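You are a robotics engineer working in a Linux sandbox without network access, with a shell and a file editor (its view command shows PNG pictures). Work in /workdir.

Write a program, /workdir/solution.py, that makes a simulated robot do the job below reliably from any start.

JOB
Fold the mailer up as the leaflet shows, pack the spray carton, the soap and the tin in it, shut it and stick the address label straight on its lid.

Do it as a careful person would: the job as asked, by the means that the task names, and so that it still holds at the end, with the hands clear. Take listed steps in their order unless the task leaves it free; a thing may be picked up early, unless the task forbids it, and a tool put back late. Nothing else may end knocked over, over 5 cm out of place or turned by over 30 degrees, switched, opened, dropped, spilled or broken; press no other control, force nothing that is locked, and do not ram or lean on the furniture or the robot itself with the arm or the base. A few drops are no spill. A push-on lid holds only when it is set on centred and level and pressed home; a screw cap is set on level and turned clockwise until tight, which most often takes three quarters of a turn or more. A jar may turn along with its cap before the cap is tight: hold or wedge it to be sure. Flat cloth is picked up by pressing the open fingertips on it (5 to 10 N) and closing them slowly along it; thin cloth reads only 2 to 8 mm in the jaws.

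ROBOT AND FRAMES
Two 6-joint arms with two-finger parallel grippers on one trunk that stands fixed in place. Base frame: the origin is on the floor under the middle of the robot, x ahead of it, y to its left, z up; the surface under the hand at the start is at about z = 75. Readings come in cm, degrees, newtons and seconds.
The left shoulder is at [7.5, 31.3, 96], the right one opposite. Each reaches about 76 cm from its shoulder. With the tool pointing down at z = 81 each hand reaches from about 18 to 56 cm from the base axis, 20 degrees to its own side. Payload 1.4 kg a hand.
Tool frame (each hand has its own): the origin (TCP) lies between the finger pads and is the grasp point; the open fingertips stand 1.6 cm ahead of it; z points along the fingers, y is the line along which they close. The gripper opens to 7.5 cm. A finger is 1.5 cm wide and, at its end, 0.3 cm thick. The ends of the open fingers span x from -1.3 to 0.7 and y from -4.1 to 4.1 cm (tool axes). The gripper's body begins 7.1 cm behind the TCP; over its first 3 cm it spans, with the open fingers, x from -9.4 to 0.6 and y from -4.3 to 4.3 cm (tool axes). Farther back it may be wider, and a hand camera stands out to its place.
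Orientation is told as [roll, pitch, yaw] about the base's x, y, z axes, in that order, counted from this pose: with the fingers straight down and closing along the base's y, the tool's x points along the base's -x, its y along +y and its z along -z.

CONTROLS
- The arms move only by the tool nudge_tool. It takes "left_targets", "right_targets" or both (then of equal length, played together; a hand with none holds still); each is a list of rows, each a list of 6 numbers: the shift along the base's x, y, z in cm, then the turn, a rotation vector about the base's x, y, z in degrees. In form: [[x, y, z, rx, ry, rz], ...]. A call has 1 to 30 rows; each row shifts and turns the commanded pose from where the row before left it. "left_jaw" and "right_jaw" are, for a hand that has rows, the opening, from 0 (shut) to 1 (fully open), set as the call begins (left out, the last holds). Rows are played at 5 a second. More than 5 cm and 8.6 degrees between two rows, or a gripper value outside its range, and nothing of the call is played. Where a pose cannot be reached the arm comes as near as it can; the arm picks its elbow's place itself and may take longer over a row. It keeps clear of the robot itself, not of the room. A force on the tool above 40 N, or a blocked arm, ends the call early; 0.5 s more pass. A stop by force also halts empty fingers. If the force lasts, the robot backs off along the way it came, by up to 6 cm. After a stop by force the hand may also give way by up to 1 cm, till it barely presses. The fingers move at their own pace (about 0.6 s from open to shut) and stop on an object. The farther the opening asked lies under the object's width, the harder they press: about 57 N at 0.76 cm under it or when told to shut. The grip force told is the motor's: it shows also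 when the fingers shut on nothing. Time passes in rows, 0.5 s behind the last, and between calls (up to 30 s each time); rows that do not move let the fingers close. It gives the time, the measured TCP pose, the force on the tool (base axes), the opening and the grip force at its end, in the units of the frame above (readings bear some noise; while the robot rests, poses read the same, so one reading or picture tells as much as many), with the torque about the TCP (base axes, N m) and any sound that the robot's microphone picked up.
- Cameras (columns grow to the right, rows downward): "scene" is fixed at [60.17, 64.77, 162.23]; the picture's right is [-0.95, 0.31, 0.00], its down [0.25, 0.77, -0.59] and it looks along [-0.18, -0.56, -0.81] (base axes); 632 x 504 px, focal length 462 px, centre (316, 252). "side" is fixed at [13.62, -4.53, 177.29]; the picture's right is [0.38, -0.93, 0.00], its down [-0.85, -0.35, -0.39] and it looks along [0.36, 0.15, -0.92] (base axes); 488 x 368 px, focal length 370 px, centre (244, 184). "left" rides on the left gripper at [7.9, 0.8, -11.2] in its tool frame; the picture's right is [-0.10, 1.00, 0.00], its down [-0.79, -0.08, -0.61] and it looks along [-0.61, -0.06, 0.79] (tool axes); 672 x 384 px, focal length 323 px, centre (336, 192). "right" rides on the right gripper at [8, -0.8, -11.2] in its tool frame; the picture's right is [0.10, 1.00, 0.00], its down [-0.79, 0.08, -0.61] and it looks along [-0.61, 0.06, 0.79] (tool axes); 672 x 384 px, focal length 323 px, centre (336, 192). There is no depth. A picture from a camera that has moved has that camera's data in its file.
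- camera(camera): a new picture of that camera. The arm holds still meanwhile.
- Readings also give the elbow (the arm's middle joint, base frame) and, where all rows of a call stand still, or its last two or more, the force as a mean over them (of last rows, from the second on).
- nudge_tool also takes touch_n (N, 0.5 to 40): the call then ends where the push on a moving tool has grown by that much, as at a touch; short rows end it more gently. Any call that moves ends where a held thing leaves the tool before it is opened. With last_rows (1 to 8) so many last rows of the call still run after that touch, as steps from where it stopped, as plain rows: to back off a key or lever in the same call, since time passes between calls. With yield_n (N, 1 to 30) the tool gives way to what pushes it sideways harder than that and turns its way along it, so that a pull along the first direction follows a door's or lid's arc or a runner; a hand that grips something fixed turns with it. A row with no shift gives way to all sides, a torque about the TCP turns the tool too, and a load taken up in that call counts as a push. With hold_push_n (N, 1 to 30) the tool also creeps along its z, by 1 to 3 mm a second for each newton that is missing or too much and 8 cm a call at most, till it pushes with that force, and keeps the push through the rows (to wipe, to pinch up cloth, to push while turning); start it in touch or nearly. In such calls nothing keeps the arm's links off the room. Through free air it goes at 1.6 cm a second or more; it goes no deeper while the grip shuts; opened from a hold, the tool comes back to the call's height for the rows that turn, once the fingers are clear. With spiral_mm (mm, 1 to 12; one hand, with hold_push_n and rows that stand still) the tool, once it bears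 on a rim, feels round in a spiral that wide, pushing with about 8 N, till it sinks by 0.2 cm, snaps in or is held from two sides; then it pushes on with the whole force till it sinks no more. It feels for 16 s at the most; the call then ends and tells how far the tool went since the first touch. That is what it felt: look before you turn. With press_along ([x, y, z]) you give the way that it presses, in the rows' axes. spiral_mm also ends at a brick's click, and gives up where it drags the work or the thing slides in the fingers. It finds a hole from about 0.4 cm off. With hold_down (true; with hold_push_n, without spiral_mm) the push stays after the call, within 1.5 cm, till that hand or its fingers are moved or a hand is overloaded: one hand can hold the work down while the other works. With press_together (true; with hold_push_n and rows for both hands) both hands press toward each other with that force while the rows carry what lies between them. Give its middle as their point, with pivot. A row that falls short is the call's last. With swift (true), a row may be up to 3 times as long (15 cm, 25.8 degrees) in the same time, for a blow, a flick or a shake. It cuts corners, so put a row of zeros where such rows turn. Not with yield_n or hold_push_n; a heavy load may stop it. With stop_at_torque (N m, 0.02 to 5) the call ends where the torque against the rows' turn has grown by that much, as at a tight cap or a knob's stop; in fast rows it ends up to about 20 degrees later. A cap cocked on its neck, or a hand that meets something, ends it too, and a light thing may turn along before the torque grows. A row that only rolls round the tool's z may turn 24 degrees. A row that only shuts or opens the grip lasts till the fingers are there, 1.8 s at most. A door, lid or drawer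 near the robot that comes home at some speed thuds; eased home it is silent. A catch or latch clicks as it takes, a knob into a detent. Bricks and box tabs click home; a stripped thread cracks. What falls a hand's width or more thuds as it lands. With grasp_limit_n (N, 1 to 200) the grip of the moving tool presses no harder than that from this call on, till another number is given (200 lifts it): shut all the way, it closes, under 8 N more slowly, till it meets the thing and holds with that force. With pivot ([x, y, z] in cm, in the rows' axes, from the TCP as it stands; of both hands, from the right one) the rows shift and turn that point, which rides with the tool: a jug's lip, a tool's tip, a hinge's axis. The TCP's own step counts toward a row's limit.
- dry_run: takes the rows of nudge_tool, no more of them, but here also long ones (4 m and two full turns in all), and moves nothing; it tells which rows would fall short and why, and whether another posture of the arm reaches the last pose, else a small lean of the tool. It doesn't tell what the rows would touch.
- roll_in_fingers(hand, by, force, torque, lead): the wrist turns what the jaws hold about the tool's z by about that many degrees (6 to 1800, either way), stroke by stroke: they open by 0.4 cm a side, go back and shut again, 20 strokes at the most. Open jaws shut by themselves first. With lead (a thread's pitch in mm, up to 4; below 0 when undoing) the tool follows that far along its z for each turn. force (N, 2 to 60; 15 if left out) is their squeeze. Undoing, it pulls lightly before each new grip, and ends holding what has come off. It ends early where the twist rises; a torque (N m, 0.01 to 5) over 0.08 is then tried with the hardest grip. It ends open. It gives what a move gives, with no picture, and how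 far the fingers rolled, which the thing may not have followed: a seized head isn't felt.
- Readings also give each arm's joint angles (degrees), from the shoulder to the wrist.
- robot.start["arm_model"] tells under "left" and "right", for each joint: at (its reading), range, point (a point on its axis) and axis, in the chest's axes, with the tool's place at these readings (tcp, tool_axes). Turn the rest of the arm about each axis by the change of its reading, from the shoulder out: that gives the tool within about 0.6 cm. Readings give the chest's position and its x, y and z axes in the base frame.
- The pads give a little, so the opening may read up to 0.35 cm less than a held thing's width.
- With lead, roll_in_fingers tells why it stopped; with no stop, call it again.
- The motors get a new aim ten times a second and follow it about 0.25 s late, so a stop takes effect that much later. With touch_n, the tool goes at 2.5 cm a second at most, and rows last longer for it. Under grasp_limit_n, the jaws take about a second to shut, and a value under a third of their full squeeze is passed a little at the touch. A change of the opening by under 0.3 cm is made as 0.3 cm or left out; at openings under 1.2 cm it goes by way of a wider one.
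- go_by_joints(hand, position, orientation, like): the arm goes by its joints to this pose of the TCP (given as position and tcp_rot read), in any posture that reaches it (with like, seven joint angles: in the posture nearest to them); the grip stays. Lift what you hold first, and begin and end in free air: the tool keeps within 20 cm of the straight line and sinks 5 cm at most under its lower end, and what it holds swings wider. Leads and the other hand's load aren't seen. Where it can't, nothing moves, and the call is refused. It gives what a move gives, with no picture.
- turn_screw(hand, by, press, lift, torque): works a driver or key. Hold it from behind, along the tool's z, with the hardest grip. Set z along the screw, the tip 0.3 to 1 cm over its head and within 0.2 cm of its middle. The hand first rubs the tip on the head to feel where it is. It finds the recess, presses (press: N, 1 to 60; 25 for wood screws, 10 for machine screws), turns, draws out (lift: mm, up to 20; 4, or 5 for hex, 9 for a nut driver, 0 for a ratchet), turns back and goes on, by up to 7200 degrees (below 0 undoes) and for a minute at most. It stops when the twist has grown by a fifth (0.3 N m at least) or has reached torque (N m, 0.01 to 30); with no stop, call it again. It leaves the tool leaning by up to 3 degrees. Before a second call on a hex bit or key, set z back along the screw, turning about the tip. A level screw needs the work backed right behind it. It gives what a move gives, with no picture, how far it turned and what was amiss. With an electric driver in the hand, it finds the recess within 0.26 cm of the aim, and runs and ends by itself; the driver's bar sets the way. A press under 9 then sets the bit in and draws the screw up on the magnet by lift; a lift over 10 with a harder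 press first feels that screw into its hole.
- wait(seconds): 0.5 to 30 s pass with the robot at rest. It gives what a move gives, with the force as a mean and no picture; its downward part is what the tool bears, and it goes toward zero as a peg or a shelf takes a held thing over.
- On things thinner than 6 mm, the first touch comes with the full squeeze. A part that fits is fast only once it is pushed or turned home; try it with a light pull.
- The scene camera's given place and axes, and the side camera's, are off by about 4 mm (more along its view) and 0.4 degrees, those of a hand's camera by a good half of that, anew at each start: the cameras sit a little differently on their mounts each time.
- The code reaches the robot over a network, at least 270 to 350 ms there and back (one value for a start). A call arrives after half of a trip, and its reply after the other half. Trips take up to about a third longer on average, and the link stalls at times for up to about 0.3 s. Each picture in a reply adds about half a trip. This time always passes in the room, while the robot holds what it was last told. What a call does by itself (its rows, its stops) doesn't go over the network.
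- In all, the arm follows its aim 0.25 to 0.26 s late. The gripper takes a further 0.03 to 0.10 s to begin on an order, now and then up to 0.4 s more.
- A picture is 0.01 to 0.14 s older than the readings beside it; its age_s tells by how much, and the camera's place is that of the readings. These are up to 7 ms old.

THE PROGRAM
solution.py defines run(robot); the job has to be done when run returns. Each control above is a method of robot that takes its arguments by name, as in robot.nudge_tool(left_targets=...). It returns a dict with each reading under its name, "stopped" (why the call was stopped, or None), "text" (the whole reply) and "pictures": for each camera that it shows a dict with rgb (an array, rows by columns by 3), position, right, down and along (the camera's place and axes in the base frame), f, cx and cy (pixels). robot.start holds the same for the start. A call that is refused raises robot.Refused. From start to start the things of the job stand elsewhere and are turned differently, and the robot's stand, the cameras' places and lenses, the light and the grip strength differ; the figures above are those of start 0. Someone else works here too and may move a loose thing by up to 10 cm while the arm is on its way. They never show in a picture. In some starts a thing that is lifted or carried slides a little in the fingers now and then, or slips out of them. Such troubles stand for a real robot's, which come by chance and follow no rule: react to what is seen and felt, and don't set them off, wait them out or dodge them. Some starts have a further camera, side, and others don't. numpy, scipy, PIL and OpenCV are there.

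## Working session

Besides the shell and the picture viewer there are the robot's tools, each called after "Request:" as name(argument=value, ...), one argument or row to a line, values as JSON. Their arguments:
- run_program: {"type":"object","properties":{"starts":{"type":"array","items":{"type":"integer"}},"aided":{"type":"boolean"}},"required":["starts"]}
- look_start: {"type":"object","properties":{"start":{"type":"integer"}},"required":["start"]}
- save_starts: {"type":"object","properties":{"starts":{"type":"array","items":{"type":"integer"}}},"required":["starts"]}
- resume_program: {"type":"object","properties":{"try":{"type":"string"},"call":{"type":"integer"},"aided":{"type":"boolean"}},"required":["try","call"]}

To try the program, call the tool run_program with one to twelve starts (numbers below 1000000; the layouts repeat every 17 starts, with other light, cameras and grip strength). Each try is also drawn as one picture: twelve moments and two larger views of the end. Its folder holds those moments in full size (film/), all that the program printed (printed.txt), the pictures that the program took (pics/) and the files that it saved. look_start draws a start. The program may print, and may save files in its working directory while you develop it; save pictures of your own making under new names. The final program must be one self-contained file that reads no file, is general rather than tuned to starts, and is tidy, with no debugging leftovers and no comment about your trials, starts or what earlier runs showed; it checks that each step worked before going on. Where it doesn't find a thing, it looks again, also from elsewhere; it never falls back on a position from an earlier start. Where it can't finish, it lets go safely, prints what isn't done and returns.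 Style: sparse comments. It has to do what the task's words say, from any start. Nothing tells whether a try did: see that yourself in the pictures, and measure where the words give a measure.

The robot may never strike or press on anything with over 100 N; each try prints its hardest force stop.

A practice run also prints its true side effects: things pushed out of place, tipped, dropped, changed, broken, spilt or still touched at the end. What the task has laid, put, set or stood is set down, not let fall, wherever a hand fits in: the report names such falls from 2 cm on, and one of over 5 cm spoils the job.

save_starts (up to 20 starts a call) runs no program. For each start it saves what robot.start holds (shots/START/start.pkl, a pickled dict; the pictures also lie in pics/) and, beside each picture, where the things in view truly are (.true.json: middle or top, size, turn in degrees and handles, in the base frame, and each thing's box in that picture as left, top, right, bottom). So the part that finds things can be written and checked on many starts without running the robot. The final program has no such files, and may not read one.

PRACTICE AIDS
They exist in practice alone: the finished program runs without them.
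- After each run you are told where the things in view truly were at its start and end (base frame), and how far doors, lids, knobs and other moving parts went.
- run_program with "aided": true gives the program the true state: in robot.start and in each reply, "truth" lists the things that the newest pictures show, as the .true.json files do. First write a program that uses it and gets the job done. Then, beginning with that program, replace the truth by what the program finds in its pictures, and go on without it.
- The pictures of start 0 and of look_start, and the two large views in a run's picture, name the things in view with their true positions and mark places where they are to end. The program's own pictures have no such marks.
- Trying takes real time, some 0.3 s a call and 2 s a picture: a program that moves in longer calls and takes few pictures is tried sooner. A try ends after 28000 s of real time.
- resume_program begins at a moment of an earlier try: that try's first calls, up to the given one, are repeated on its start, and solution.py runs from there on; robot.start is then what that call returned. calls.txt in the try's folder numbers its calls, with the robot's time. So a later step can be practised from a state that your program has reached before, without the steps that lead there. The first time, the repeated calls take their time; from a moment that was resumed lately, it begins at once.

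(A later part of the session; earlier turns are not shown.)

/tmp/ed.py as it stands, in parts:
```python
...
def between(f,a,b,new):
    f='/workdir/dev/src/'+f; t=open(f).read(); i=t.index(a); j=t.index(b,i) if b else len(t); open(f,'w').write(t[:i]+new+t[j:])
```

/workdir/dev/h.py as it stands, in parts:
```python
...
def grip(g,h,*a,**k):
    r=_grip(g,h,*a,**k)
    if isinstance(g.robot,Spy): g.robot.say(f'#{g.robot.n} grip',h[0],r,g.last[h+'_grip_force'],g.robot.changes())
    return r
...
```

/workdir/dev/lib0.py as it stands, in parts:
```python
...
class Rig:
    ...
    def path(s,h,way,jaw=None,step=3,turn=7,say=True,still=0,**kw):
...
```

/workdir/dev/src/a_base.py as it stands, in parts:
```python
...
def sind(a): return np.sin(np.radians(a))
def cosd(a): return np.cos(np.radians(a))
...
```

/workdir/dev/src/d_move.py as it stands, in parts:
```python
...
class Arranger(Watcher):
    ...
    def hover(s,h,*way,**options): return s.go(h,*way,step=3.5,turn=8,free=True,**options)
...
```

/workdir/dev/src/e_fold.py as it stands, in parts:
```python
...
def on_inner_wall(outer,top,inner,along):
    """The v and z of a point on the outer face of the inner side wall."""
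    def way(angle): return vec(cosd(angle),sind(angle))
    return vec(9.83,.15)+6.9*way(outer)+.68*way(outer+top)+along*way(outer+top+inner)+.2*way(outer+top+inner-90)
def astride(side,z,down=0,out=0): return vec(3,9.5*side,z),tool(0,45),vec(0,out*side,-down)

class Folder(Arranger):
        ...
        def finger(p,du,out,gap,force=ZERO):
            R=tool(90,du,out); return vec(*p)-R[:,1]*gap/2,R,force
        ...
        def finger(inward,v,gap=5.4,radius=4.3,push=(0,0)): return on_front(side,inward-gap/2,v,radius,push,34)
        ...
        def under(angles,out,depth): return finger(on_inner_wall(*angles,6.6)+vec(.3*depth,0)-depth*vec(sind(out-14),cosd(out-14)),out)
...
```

Request:
resume_program(
  try="105_start68",
  call=303,
  aided=true,
)

```text
start 68: the program ran to its end; ended at 559 s after 33 calls; force stops 1, the hardest at 40 N; side effects: order box right side is still touched; order box right inner is still touched; order box left front ear is still touched; order box left back ear is still touched; order box right roll is still touched; picture: runs/107_start68/film.png
truly, at the start (base frame, cm): mailer middle [40.9, 7.9, 75.1], turned -83.0 degrees; spray carton middle [49.9, 41.5, 75.9], turned 58.0 degrees; mailer inside top [41.3, 7.9, 75.3], turned -83.0 degrees; soap middle [39.6, -22.9, 75.8], turned -104.0 degrees; tin middle [52.5, 30.7, 75.8], turned 67.0 degrees; address label middle [61.0, -28.2, 82.5], turned -57.0 degrees; mailer right front ear middle [33.5, -5.2, 75.1], turned to -0.0 degrees (shut 90.0, open 0.0); mailer left front ear middle [30.5, 18.7, 75.1], turned to -0.0 degrees (shut 90.0, open 0.0); mailer left outer wall middle [39.2, 21.1, 75.1], turned to -0.0 degrees (shut 90.0, open 0.0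); mailer left wall top middle [38.7, 24.8, 75.1], turned to 0.0 degrees (shut 90.0, open 0.0); mailer left inner wall middle [38.2, 28.5, 75.1], turned to 0.0 degrees (shut 90.0, open 0.0); mailer right wall top middle [43.0, -9.1, 75.1], turned to 0.0 degrees (shut 90.0, open 0.0); mailer right outer wall middle [42.5, -5.3, 75.1], turned to -0.0 degrees (shut 90.0, open 0.0); mailer right inner wall middle [43.5, -12.8, 75.1], turned to 0.0 degrees (shut 90.0, open 0.0); mailer front wall middle [31.9, 6.7, 75.1], turned to 0.0 degrees (shut 90.0, open 0.0); mailer left back ear middle [48.2, 20.9, 75.1], turned to 0.0 degrees (shut 90.0, open 0.0)
truly, at the end (base frame, cm): mailer middle [41.0, 2.7, 75.2], turned -90.0 degrees; spray carton middle [49.9, 41.5, 75.9], turned 58.0 degrees; mailer inside top [41.4, 2.7, 75.3], turned -90.0 degrees; soap middle [37.1, -32.7, 75.8], turned -117.0 degrees; tin middle [52.5, 30.7, 75.8], turned 67.0 degrees; address label middle [61.0, -28.2, 82.5], turned -57.0 degrees; mailer right outer wall middle [40.9, -7.2, 78.6], turned to 90.1 degrees (shut 90.0, open 0.0); mailer right inner wall middle [40.9, -6.5, 78.9], turned to 113.6 degrees (shut 90.0, open 0.0); mailer right back ear middle [44.6, -6.8, 78.8], turned to 89.8 degrees (shut 90.0, open 0.0); mailer right wall top middle [40.9, -6.8, 82.2], turned to 66.3 degrees (shut 90.0, open 0.0); mailer right front ear middle [37.3, -6.8, 78.8], turned to 89.8 degrees (shut 90.0, open 0.0); mailer left front ear middle [37.3, 11.8, 78.8], turned to 97.7 degrees (shut 90.0, open 0.0); mailer left back ear middle [44.6, 12.2, 78.8], turned to 89.7 degrees (shut 90.0, open 0.0); mailer front wall middle [34.8, 2.7, 78.5], turned to 82.0 degrees (shut 90.0, open 0.0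); mailer back wall middle [47.1, 2.7, 78.6], turned to 81.9 degrees (shut 90.0, open 0.0); mailer lid middle [48.5, 2.7, 87.4], turned to -1.0 degrees (shut 90.0, open 0.0)
truly, parts that move: mailer right front ear turns from 90 (shut) to 0 (open) degrees: -0 at the start, -0 to 103.5 on the way, 89.8 at the end; mailer left front ear turns from 90 (shut) to 0 (open) degrees: -0 at the start, -0 to 104.8 on the way, 97.7 at the end; mailer left outer wall turns from 90 (shut) to 0 (open) degrees: -0 at the start, -0 to 0.1 on the way, 0.1 at the end; mailer left wall top turns from 90 (shut) to 0 (open) degrees: 0 at the start, 0 to 1.5 on the way, 1.5 at the end; mailer left inner wall turns from 90 (shut) to 0 (open) degrees: 0 at the start, 0 to 20.6 on the way, 20.6 at the end; mailer right wall top turns from 90 (shut) to 0 (open) degrees: 0 at the start, 0 to 69.9 on the way, 66.3 at the end; mailer right outer wall turns from 90 (shut) to 0 (open) degrees: -0 at the start, -0 to 90.5 on the way, 90.1 at the end; mailer right inner wall turns from 90 (shut) to 0 (open) degrees: 0 at the start, 0 to 136.6 on the way, 113.6 at the end
```

```bash
cd /workdir; python3 dev/o.py 107 v | cut -c1-200
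```

```text
### 107_start68
== roll_wall -1 call 303 t 498 | back=88 front=87 lbear=89 lfear=98 linn=21 ltop=2 rbear=90 rfear=103 rinn=23 rtop=3 @40.8,2.7,0
#304 L10 r [-0.5 -26 1.2] e [0.2 0.3 0.2] F [0 0 1] g 0.0 | @=(40.8, 2.7, 0, 0) back=88 front=87 lbear=89 lfear=98 linn=21 ltop=2 rbear=90 rfear=103 rinn=23 rtop=3
#305 L163 r [-0.5 -22.5 2.3] e [0.1 0.3 0.2] F [2 -2 -1] g 0.0 | rinn=28 rout=3 rtop=5
#306 L164 r [-0.5 -20.6 3.2] e [0.3 -0.1 0.3] F [3 -2 -2] g 0.0 | rinn=41 rtop=10
#307 L165 r [-0.5 -18.8 6.9] e [0.1 -0.2 0] F [1 -1 -5] g 0.0 | rinn=40 rout=19 rtop=11
#308 L166 r [-0.5 -12.3 10.5] e [0.2 -0.4 0] F [-5 -4 -1] g 0.0 | rinn=48 rout=52 rtop=14
#309 L167 r [-0.5 -13.3 9.4] e [0.4 0.2 0.4] F [0 0 4] g 7.52 | lbear=90 rinn=42 rout=73 rtop=11
#310 L168 r [-0.5 -8.2 6.5] e [0.3 -0.3 -0.1] F [-3 -4 2] g 7.48 | rinn=77 rout=90 rtop=17
#311 L169 r [-0.5 -7.5 5.1] e [0.1 0.2 -0.1] F [-4 -3 1] g 5.8 | rinn=100 rtop=15
#312 L169 r [-0.5 -7.7 4.2] e [-0 0.1 -0] F [-2 -2 3] g 4.6 | rfear=101 rinn=116 rtop=14
#313 L170 r [3 -8.2 3.6] e [-0.9 0.2 -0.6] F [-1 0 1] g 3.64 | @=(40.8, 2.8, 1, 0) rfear=90 rinn=134 rtop=12
#314 L171 r [3 -9.5 3.2] e [-0.5 1 -0.2] F [1 3 0] g 2.52 | rinn=137 rtop=20
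#315 grip r 2.12 7.5 rinn=134 rtop=28
== seat_wall -1 call 315 t 522 | rfear=90 rinn=134 rout=90 rtop=28 @40.8,2.8,1
#316 L176 r [3 -9.5 3.2] e [-0.5 0.8 -0.1] F [-1 2 1] g 2.08 | rinn=133 rtop=29
#317 grip r 0.88 53.2 lbear=91 rinn=126 rtop=52
#318 L176 r [3 -9.5 3.2] e [-0.4 0.2 -0.1] F [1 5 1] g 0.96 | rinn=121 rtop=57
#319 L177 r [3 -9.5 2] e [-0.3 -0.2 -0.3] F [-2 2 21] g 0.92 | rinn=116 rtop=64
#320 grip r 1.28 4.1 rinn=106 rtop=70
 !! 321 ['stopped in row 4 (right hand): the held thing left the tool; the commanded pose is now the measured one']
#322 L178 r [3 -9.5 2.2] e [0.1 0.2 -0.3] F [2 1 3] g 1.2 | back=82 front=82 lid=-1 rinn=113 rtop=64
#323 L176 r [3 -9.5 3.2] e [-0.3 0 -0.4] F [-2 -1 0] g 1.2 | @=(40.6, 2.7, 0, 0) lbear=88 rinn=118 rtop=58
#324 grip r 0.84 34.1 rinn=121 rtop=59
#325 L176 r [3 -9.5 3.2] e [-0.4 0.1 -0.3] F [1 3 0] g 0.84 |
#326 L177 r [3 -9.5 2] e [-0.6 -0.3 0.2] F [-9 0 27] g 0.84 | @=(40.6, 2.7, 1, 0) lfear=97 rinn=119 rtop=60
 !! 327 ['stopped in row 1 (right hand): the force on the tool passed its limit at 40 N (the readings are from after the stop); the commanded pose is now the measured one']
#327 grip r 1.24 0.8 @=(40.9, 2.6, 0, 0) back=81 rinn=117 rtop=59
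#328 L178 r [3 -9.5 2.2] e [-0.4 0.1 -0.3] F [0 2 5] g 1.24 | lfear=96 rinn=118
#329 L176 r [3 -9.5 3.2] e [-0.6 -0.1 -0.9] F [-1 0 -4] g 1.24 | rinn=120 rtop=57
#330 grip r 0.84 56.6 lbear=89 rinn=122 rtop=58
#331 L176 r [3 -9.5 3.2] e [-0.5 -0.1 -0.7] F [-1 4 0] g 0.92 | lfear=97 rinn=120 rtop=60
#332 L177 r [3 -9.5 2] e [-0.7 -0.5 -0.8] F [-5 1 26] g 0.92 | back=82 rinn=114 rtop=65
#333 grip r 1.36 14.9 @=(41.0, 2.6, 0, 0) rbear=91 rfear=91 rinn=105 rtop=70
 !! 334 ['stopped in row 4 (right hand): the held thing left the tool; the commanded pose is now the measured one']
#335 L178 r [3 -9.5 2.2] e [-0.1 -0 -0.3] F [1 0 4] g 1.2 | @=(41.0, 2.7, 0, 0) lbear=90 lfear=98 rbear=90 rfear=90 rinn=111 rtop=66
#336 grip r 0.84 33.0 rinn=114
== EXC call 336 Failed('the tabs did not click home') ['seat_wall:181'] | back=82 front=82 rinn=114 rtop=66 @41.0,2.7,0
```

```bash
cd /workdir; cat > /tmp/e.py <<'EOF'
import sys; sys.path.insert(0,'/tmp'); from ed import *
between('e_fold.py','        def under(angles,out,depth)','        s.go(h,finger((4.6,5.5)','''        def under(angles,out,depth): return finger(on_inner_wall(*angles,6.6)+vec(.5,0)-depth*vec(sind(out-16),cosd(out-16)),out)
        s.hover(h,finger((26,9),30),finger((26,1.2),38),jaw=0)
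        s.go(h,finger((23.2,.7),38),under((0,8,30),38,2.2),step=1.2)
        if side<0:
            s.go(h,under((30,12,26),32,2),finger(on_inner_wall(45,16,30,4.7),25),finger(on_inner_wall(60,25,32,4.7),20),step=1.2)
            s.go(h,finger(on_inner_wall(68,14,52,4.9),20,7.5),jaw=7.5,step=.6,grasp_limit_n=200)
            s.go(h,finger((6,9.6),17,7.5,(-1,-1)),finger((4.7,7.6),15,7.5,(0,-2)),step=1)
        else:
            s.go(h,under((3,11,42),38,4.8),step=1.2)
            s.go(h,under((26,10,34),34,4.8),step=1.2)
            s.go(h,finger(on_inner_wall(45,10,33,2.2),27),finger(on_inner_wall(62,10,33,2.5),20),step=1.2)
            s.go(h,finger(on_inner_wall(74,11,36,2.9),20,7.5),jaw=7.5,step=.6,grasp_limit_n=200)
            s.go(h,finger((7.2,9.6),18,7.5,(-1,-1)),finger((5.8,8.5),17,7.5,(-1,-2)),step=1)
            s.go(h,finger((4.8,7.1),15,7.5,(0,-2)),step=1)
''')
between('e_fold.py','        for _ in range(3):\n            s.go(h,astride(side,3.2)); s.grip(h,0)','        s.grip(h,0,30)\n        if','''        for _ in range(4):
            s.go(h,astride(side,3.2)); s.grip(h,0); s.go(h,astride(side,3.2,0,3),jaw=0,grasp_limit_n=3,still=4)
            arm.contact=vec(.5,0,-8.7); s.go(h,astride(side,2,5,3),astride(side,2,19,3),step=.4,still=3)
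            if 'click' in s.heard: s.grip(h,1.2); s.go(h,astride(side,2.2,8),jaw=1.6); arm.contact=ZERO; break
            s.go(h,astride(side,2,5)); s.grip(h,2.4); s.go(h,astride(side,2,10,-2),step=.4,still=1); s.go(h,astride(side,2,18,-3),step=.4,still=2)
            s.go(h,astride(side,2.2,5)); arm.contact=ZERO
''')
EOF
python3 /tmp/e.py
```

```text
(no output)
```

Request:
resume_program(
  try="105_start68",
  call=303,
  aided=true,
)

```text
start 68: the program ran to its end; ended at 651 s after 85 calls; force stops 0; side effects: order box right side is still touched; order box right inner is still touched; order box left side is still touched; order box left inner is still touched; order box right roll is still touched; picture: runs/108_start68/film.png
truly, at the start (base frame, cm): mailer middle [40.9, 7.9, 75.1], turned -83.0 degrees; spray carton middle [49.9, 41.5, 75.9], turned 58.0 degrees; mailer inside top [41.3, 7.9, 75.3], turned -83.0 degrees; soap middle [39.6, -22.9, 75.8], turned -104.0 degrees; tin middle [52.5, 30.7, 75.8], turned 67.0 degrees; address label middle [61.0, -28.2, 82.5], turned -57.0 degrees; mailer right front ear middle [33.5, -5.2, 75.1], turned to -0.0 degrees (shut 90.0, open 0.0); mailer left front ear middle [30.5, 18.7, 75.1], turned to -0.0 degrees (shut 90.0, open 0.0); mailer left outer wall middle [39.2, 21.1, 75.1], turned to -0.0 degrees (shut 90.0, open 0.0); mailer left wall top middle [38.7, 24.8, 75.1], turned to 0.0 degrees (shut 90.0, open 0.0); mailer left inner wall middle [38.2, 28.5, 75.1], turned to 0.0 degrees (shut 90.0, open 0.0); mailer right wall top middle [43.0, -9.1, 75.1], turned to 0.0 degrees (shut 90.0, open 0.0); mailer right outer wall middle [42.5, -5.3, 75.1], turned to -0.0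 degrees (shut 90.0, open 0.0); mailer right inner wall middle [43.5, -12.8, 75.1], turned to 0.0 degrees (shut 90.0, open 0.0); mailer front wall middle [31.9, 6.7, 75.1], turned to 0.0 degrees (shut 90.0, open 0.0); mailer left back ear middle [48.2, 20.9, 75.1], turned to 0.0 degrees (shut 90.0, open 0.0)
truly, at the end (base frame, cm): mailer middle [41.9, 2.8, 75.1], turned -90.0 degrees; spray carton middle [49.9, 41.5, 75.9], turned 58.0 degrees; mailer inside top [42.3, 2.8, 75.3], turned -90.0 degrees; soap middle [37.1, -32.7, 75.8], turned -117.0 degrees; tin middle [52.5, 30.7, 75.8], turned 67.0 degrees; address label middle [61.0, -28.2, 82.5], turned -57.0 degrees; mailer left outer wall middle [41.9, 12.6, 78.6], turned to 89.6 degrees (shut 90.0, open 0.0); mailer left inner wall middle [41.9, 12.0, 78.7], turned to 90.8 degrees (shut 90.0, open 0.0); mailer right back ear middle [45.1, -6.7, 78.5], turned to 89.5 degrees (shut 90.0, open 0.0); mailer right outer wall middle [41.9, -7.1, 78.6], turned to 89.7 degrees (shut 90.0, open 0.0); mailer right inner wall middle [41.9, -6.4, 78.7], turned to 94.1 degrees (shut 90.0, open 0.0); mailer left back ear middle [45.1, 12.3, 78.5], turned to 89.5 degrees (shut 90.0, open 0.0); mailer left front ear middle [38.7, 12.3, 78.5], turned to 89.5 degrees (shut 90.0, open 0.0); mailer left wall top middle [41.9, 12.3, 82.1], turned to 89.7 degrees (shut 90.0, open 0.0); mailer right wall top middle [41.9, -6.7, 82.1], turned to 86.3 degrees (shut 90.0, open 0.0); mailer right front ear middle [38.7, -6.7, 78.5], turned to 89.5 degrees (shut 90.0, open 0.0)
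truly, parts that move: mailer right front ear turns from 90 (shut) to 0 (open) degrees: -0 at the start, -0 to 103.1 on the way, 89.5 at the end; mailer left front ear turns from 90 (shut) to 0 (open) degrees: -0 at the start, -0 to 98.4 on the way, 89.5 at the end; mailer left outer wall turns from 90 (shut) to 0 (open) degrees: -0 at the start, -0 to 90.4 on the way, 89.6 at the end; mailer left wall top turns from 90 (shut) to 0 (open) degrees: 0 at the start, 0 to 94.8 on the way, 89.7 at the end; mailer left inner wall turns from 90 (shut) to 0 (open) degrees: 0 at the start, 0 to 106.9 on the way, 90.8 at the end; mailer right wall top turns from 90 (shut) to 0 (open) degrees: 0 at the start, 0 to 87 on the way, 86.3 at the end; mailer right outer wall turns from 90 (shut) to 0 (open) degrees: -0 at the start, -0 to 90.5 on the way, 89.7 at the end; mailer right inner wall turns from 90 (shut) to 0 (open) degrees: 0 at the start, 0 to 137.1 on the way, 94.1 at the end
```

```bash
cd /workdir; python3 dev/o.py 108 309:999 v | cut -c1-200
```

```text
### 108_start68
#309 L175 r [-0.5 -7.5 5.1] e [0.2 0.2 -0.1] F [-3 -3 2] g 5.8 | rinn=101 rtop=15
#310 L175 r [-0.5 -7.7 4.2] e [0.1 0.1 -0] F [-4 -4 2] g 4.6 | rfear=102 rinn=116 rtop=14
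#311 L176 r [3 -8.2 3.6] e [-0.9 0.3 -0.5] F [-1 0 3] g 3.64 | @=(40.8, 2.8, 1, 0) rfear=90 rinn=134 rtop=12
#312 L177 r [3 -9.5 3.2] e [-0.4 1 -0] F [1 5 0] g 2.52 | rinn=137 rtop=19
#313 grip r 2.12 8.2 rinn=134 rtop=26
== seat_wall -1 call 313 t 520 | rfear=90 rinn=134 rout=90 rtop=26 @40.8,2.8,1
#314 L182 r [3 -9.5 3.2] e [-0.4 0.8 -0] F [1 4 -1] g 2.08 | rinn=133 rtop=28
#315 grip r 0.8 54.6 lbear=91 rinn=124 rtop=55
#316 L182 r [3 -9.5 3.2] e [-0.3 0.1 -0.1] F [2 6 0] g 0.92 | rinn=121 rtop=58
#317 L183 r [3 -9.5 2] e [-0.2 -0.2 -0.3] F [-2 3 20] g 0.88 | rinn=118 rtop=62
#318 L185 r [3 -9.5 2] e [0.1 0.2 -0.1] F [-3 -2 9] g 0.88 | rinn=117 rtop=63
#319 grip r 2.4 0.3 rbear=89 rfear=89 rinn=108 rout=89 rtop=57
#320 L185 r [3 -9.5 2] e [0 1 -0] F [0 -1 10] g 2.4 | rbear=90 rfear=90 rinn=106 rout=90 rtop=58
#321 L185 r [3 -9.5 2] e [0 0.8 -0.3] F [-1 -2 18] g 2.4 | rbear=89 rfear=89 rinn=89 rout=89 rtop=76
#322 L186 r [3 -9.5 2.2] e [-0.2 0.5 -0.3] F [2 3 -1] g 2.4 | rinn=103 rtop=65
#323 L182 r [3 -9.5 3.2] e [0.1 0.8 0.2] F [0 0 -2] g 2.4 | rinn=107 rtop=53
#324 grip r 0.8 56.9 rbear=90 rfear=90 rinn=121 rout=90 rtop=59
#325 L182 r [3 -9.5 3.2] e [0.1 0.1 0.2] F [1 5 0] g 0.88 | rinn=120 rtop=60
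#326 L183 r [3 -9.5 2] e [0.1 -0.3 -0.3] F [-1 3 19] g 0.92 | rinn=112 rtop=68
#327 L185 r [3 -9.5 2] e [0.4 0.2 -0.1] F [-2 -2 8] g 0.92 | rinn=111 rtop=69
#328 grip r 2.4 0.1 rbear=89 rfear=89 rinn=100 rout=89 rtop=66
#329 L185 r [3 -9.5 2] e [0.3 0.9 -0.1] F [-1 -1 9] g 2.4 | rbear=90 rfear=90 rinn=96 rout=90 rtop=69
#330 L185 r [3 -9.5 2] e [0.2 0.8 -0.3] F [0 -2 16] g 2.44 | rinn=80 rout=89 rtop=86
#331 L186 r [3 -9.5 2.2] e [-0 0.5 -0.4] F [2 1 -1] g 2.4 | rbear=89 rfear=89 rinn=97 rtop=71
#332 L182 r [3 -9.5 3.2] e [-0 0.5 0.1] F [-3 -1 -1] g 2.4 | lbear=92 rinn=104 rtop=60
#333 grip r 0.84 56.5 @=(40.8, 2.7, 1, 0) front=86 lbear=91 rbear=90 rfear=90 rinn=112 rout=90 rtop=68
#334 L182 r [3 -9.5 3.2] e [0.1 0.1 0.3] F [0 3 0] g 0.92 |
#335 L183 r [3 -9.5 2] e [0 -0.3 -0.4] F [0 3 19] g 0.92 | rinn=103 rtop=77
#336 L185 r [3 -9.5 2] e [0.3 0.1 -0.2] F [-2 -1 7] g 0.92 | rinn=102 rtop=78
#337 grip r 2.44 0.1
 !! 338 ['heard: click, click']
#338 L185 r [3 -9.5 2] e [0.2 0.6 -0.2] F [0 -1 9] g 2.44 | rinn=100 rtop=80
#339 L185 r [3 -9.5 2] e [0.2 0.6 -0.3] F [1 -3 17] g 2.44 | rinn=98 rtop=82
#340 L186 r [3 -9.5 2.2] e [-0.2 0.2 -0.5] F [1 1 0] g 2.44 | lbear=92 rtop=81
#341 L182 r [3 -9.5 3.2] e [0.1 0.4 0.3] F [-1 -1 -2] g 2.44 |
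#342 grip r 0.84 57.2 rinn=99
#343 L182 r [3 -9.5 3.2] e [0.2 0.1 0.4] F [-1 3 0] g 0.96 |
#344 L183 r [3 -9.5 2] e [0.1 -0.3 -0.4] F [-1 2 18] g 0.96 | rinn=102 rtop=79
#345 grip r 1.2 0.1 rinn=93 rtop=87
#346 L184 r [3 -9.5 2.2] e [-0 0 -0.5] F [1 1 1] g 1.6 |
#347 grip r 0.88 34.7 front=87 rinn=94 rtop=86
== unbar call 347 t 582 | lbear=92 rinn=94 rtop=86 @40.8,2.7,1
#348 L154 l [-7 15 15] e [0 -0.1 0.4] F [4 1 2] g 6.08 |
 @352 L155 at [40.7 3 1.1] err [-0.1 0.3 0.1] 715 0.86 lfear:104/98
#353 L155 r [3 -9.5 1.6] e [-0.2 0.2 -0] F [-3 1 6] g 0.88 | @=(40.7, 2.7, 1, 0)
#354 L198 r [3.6 -9.6 1.6] e [-0.1 0.2 -0] F [-2 -1 4] g 0.88 | @=(41.6, 2.7, 0, 0)
#355 L15 r [3 -9.5 1.6] e [-0.1 0.2 -0] F [1 1 10] g 0.88 |
 @359 L155 at [41.5 3 0.7] err [-0.1 0.3 0.7] 720 0.82 lfear:104/98
== roll_wall 1 call 359 t 595 | @41.6,2.7,0
#360 L10 l [-0.5 26 1.2] e [0 0 0.1] F [0 0 2] g 0.0 | linn=20
#361 L163 l [-0.5 22.4 2.1] e [0 0.1 0.1] F [2 3 -3] g 0.0 | linn=27 ltop=5
#362 L169 l [-0.5 19.9 1.6] e [1.1 0.9 0.3] F [0 5 5] g 0.0 | @=(41.7, 2.5, 0, 0) linn=36 ltop=8
#363 L170 l [-0.5 18 5.1] e [0.9 0.3 0.4] F [2 1 -4] g 0.0 | linn=43 lout=14 ltop=12
#364 L171 l [-0.5 12.8 9.4] e [0.5 0.4 0.4] F [0 2 -2] g 0.0 | linn=41 lout=51
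#365 L172 l [-0.5 14 8.8] e [0.4 0.1 0.3] F [1 0 3] g 7.52 | @=(41.7, 2.4, 0, 0) linn=35 lout=70 ltop=9
#366 L173 l [-0.5 9.4 7.4] e [0.2 0.3 -0] F [-4 5 3] g 7.48 | linn=50 lout=90 ltop=23
#367 L174 l [-0.5 8.4 6.1] e [0.2 0.2 -0.1] F [-2 3 3] g 7.52 | linn=49 ltop=47
#368 L175 l [-0.5 7.5 5.1] e [0.2 -0.2 0] F [-2 3 2] g 5.8 | ltop=63
#369 L175 l [-0.5 7.7 4.2] e [0.1 -0.5 0.1] F [-4 2 2] g 4.6 | lfear=97 linn=51 lout=88 ltop=76
#370 L176 l [3 8.2 3.6] e [-0.8 -0.6 -0.5] F [0 -2 1] g 3.64 | @=(41.8, 2.4, 0, 0) lbear=90 lfear=90 linn=52 lout=89 ltop=95
#371 L177 l [3 9.5 3.2] e [-0.3 -1.1 0.1] F [0 -2 -2] g 2.0 | lbear=89 lfear=89 linn=70 ltop=93
#372 grip l 2.0 7.5
== seat_wall 1 call 372 t 622 | lbear=89 lfear=89 linn=70 lout=89 ltop=93 @41.8,2.4,0
#373 L182 l [3 9.5 3.2] e [-0.3 -1.1 0.1] F [1 -3 -3] g 2.0 |
#374 grip l 1.12 56.2 @=(42.0, 2.4, -1, 1) lbear=90 lfear=90 linn=104 lout=90 ltop=71
#375 L182 l [3 9.5 3.2] e [-0.1 -0.7 0.4] F [-1 -5 -2] g 1.12 | @=(42.0, 2.5, -1, 1) linn=106 ltop=70
#376 L183 l [3 9.5 2] e [-0 -0.6 -0.5] F [0 -4 15] g 1.24 | @=(42.0, 2.6, -1, 0)
#377 L185 l [3 9.5 2] e [0.2 -0.8 -0.3] F [-1 0 3] g 1.2 | linn=107
#378 grip l 2.4 0.1 linn=106
#379 L185 l [3 9.5 2] e [0.1 -1 -0.3] F [0 1 6] g 2.4 |
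#380 L185 l [3 9.5 2] e [0 -0.9 -0.5] F [0 1 14] g 2.44 |
#381 L186 l [3 9.5 2.2] e [-0.6 -0.2 -0.7] F [-1 0 0] g 2.44 |
#382 L182 l [3 9.5 3.2] e [0.1 -0.2 0.2] F [-1 1 -2] g 2.4 |
#383 grip l 0.84 56.5 @=(41.9, 2.7, 0, 0) linn=107 ltop=73
#384 L182 l [3 9.5 3.2] e [0.1 -0.3 0.2] F [0 -6 0] g 0.92 |
 !! 385 ['heard: click, click']
#385 L183 l [3 9.5 2] e [-0.2 -0.2 -0.7] F [-1 -2 15] g 0.96 | linn=97 ltop=83
#386 grip l 1.24 0.1 linn=91 ltop=89
#387 L184 l [3 9.5 2.2] e [-0.4 -0.1 -0.8] F [2 -1 0] g 1.64 | @=(41.9, 2.8, 0, 0) linn=90
#388 grip l 0.88 36.8 linn=91 ltop=90
== end call 388 t 651 real 262 | linn=91 ltop=90 @41.9,2.8,0
```

```bash
cd /workdir; cat > /tmp/e.py <<'EOF'
import sys; sys.path.insert(0,'/tmp'); from ed import *
between('e_fold.py','        s.go(h,finger((23.2,.7),38)','        s.go(h,finger((4.6,5.5)','''        s.go(h,finger((23.2,.7),38),under((0,8,30),38,2.2),under((3,11,42),38,4.8),step=1.2,still=1)
        s.go(h,under((26,10,34),34,4.8),finger(on_inner_wall(45,10,33,2.2),27),finger(on_inner_wall(62,10,33,2.5),20),step=1.2)
        s.go(h,finger(on_inner_wall(74,11,36,2.9),20,7.5),jaw=7.5,step=.6,grasp_limit_n=200)
        s.go(h,finger((7.2,9.6),18,7.5,(-1,-1)),finger((5.8,8.5),17,7.5,(-1,-2)),finger((4.8,7.1),15,7.5,(0,-2)),step=1)
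''')
between('e_fold.py','        for _ in range(4):\n            s.go(h,astride(side,3.2)); s.grip(h,0)','        s.grip(h,0,30)\n        if','''        for _ in range(6):
            s.go(h,astride(side,3.2))
            if s.grip(h,0)>1: s.grip(h,2.4); s.go(h,astride(side,2.8)); s.grip(h,0)
            s.go(h,astride(side,3.2,0,3),jaw=0,grasp_limit_n=3,still=4)
            arm.contact=vec(.5,0,-8.7); s.go(h,astride(side,2,5,3),astride(side,2,19,3),step=.4,still=3)
            clicked='click' in s.heard
            if clicked: s.grip(h,1.3); s.go(h,astride(side,2,21),jaw=1.3,still=1)
            else: s.go(h,astride(side,2,5)); s.grip(h,2.4); s.go(h,astride(side,2,10,-2),astride(side,2,19,-3),step=.4,still=2)
            s.go(h,astride(side,2.2,8),jaw=2.4); arm.contact=ZERO
            if clicked: break
''')
EOF
python3 /tmp/e.py; python3 dev/o.py 100 69 504:540 v | cut -c1-160; python3 dev/mont.py 100_start69 3 .75 -12:
```

```text
### 100_start69
 @504 L62 at [40.3 0.7 1.7] err [-0.4 -0.4 -0.3] 1186 0.94 rtop:90/82 rinn:90/97 tuck:83/88
== take_label call 504 t 922 | lid=92 tuck=88 @40.7,1.1,2
#505 L10 r [6.6 -46.9 15] e [-0.2 -0.1 -0.7] F [-6 2 -1] g 7.49 |
 @506 addre [52.5 -43.4 30.9] err [-0.5 -0.3 -0.1] 70 1.0
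#507 L10 r [5.1 -47.7 10.5] e [0 -0.1 0.1] F [0 -1 2] g 3.06 |
 @508 addre [52.3 -43.5 31.3] err [-0.7 -0.4 0.3] 57 1.0
#509 L10 r [-5.2 0 7.5] e [0.1 0.4 0] F [-2 2 3] g 3.06 |
#510 L22 r [-2.7 0 7.5] e [0.2 0.1 0.1] F [-2 1 2] g 3.06 |
#511 grip r 0.04 34.9
#512 L23 r [-2.3 -0 9.5] e [0 -0.1 -0.1] F [1 0 -2] g 0.04 |
#513 L23 r [-1.4 0 13.5] e [0.1 0.2 -0.1] F [0 0 -3] g 0.04 |
== stick_label call 513 t 943 | @40.7,1.1,2
#514 L10 r [-2.7 -1.9 12.2] e [-0.5 -0.1 -0.4] F [1 -7 1] g 0.04 |
#515 L10 l [1 12 17] e [-0.2 -0.1 -0.5] F [-5 2 -2] g 7.49 |
 @519 L29 at [40.3 0.5 1.6] err [-0.4 -0.6 -0.4] 896 0.8 rtop:90/82 rinn:90/97
#520 L10 r [-2.5 -1.9 10.2] e [0.2 -0.1 -0.3] F [0 2 1] g 0.04 |
#521 L30 r [-2.7 -1.9 7.6] e [-0.1 -0.1 0.2] F [0 0 1] g 0.04 |
#523 L10 l [2.3 -1.9 8.7] e [-0.2 -0 -0.5] F [-5 3 0] g 0.0 | lid=91
#524 L31 l [2.3 -1.9 7.2] e [-0.2 0 -0.2] F [-2 3 9] g 0.0 | @=(40.6, 1.1, 2, 0) lid=92
#525 L32 r [-2.7 -1.9 8.1] e [0.1 -0.3 0.6] F [1 2 -2] g 1.04 | @=(40.5, 1.1, 2, 0) lid=91
#526 L32 r [-4 -1.9 8.1] e [-0 -0.3 0.5] F [0 2 -2] g 1.04 |
#527 L32 r [-6.5 -1.9 8.7] e [-0.1 -0.2 0.6] F [1 -1 -3] g 1.04 |
#528 L33 r [-4 -14 16] e [0.2 -0.2 0.1] F [0 0 -1] g 1.04 |
#530 L35 l [2.3 -1.9 8.7] e [-0.2 0.1 0.1] F [-1 0 -2] g 0.0 |
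#531 L35 l [2.3 -1.9 7.2] e [-0.2 0.1 -0.3] F [0 0 9] g 0.0 |
#532 L35 l [0 -1.9 8.7] e [0.1 -0.1 0.4] F [7 -4 -1] g 0.0 |
#533 L35 l [0 -1.9 7.2] e [-0.1 0.1 -0.3] F [1 0 10] g 0.0 |
#534 L35 l [-2.6 -1.9 8.7] e [-0 -0.2 0.4] F [4 -2 0] g 0.0 |
#535 L35 l [-2.6 -1.9 7.2] e [-0.3 0.2 -0.4] F [0 1 9] g 0.0 |
#536 L14 l [-2.6 2.1 12.9] e [0.3 0.1 0.1] F [-2 0 -2] g 0.0 |
#537 L87 l [-5.4 22.2 18] e [0.2 0.5 -0.1] F [-4 1 0] g 0.0 |
#537 L87 r [-6.6 -21.8 18] e [-0.1 -0.2 0.3] F [-3 -1 -1] g 1.04 |
== end call 539 t 990 real 1269 | @40.5,1.1,2
/workdir/runs/100_start69 12
```

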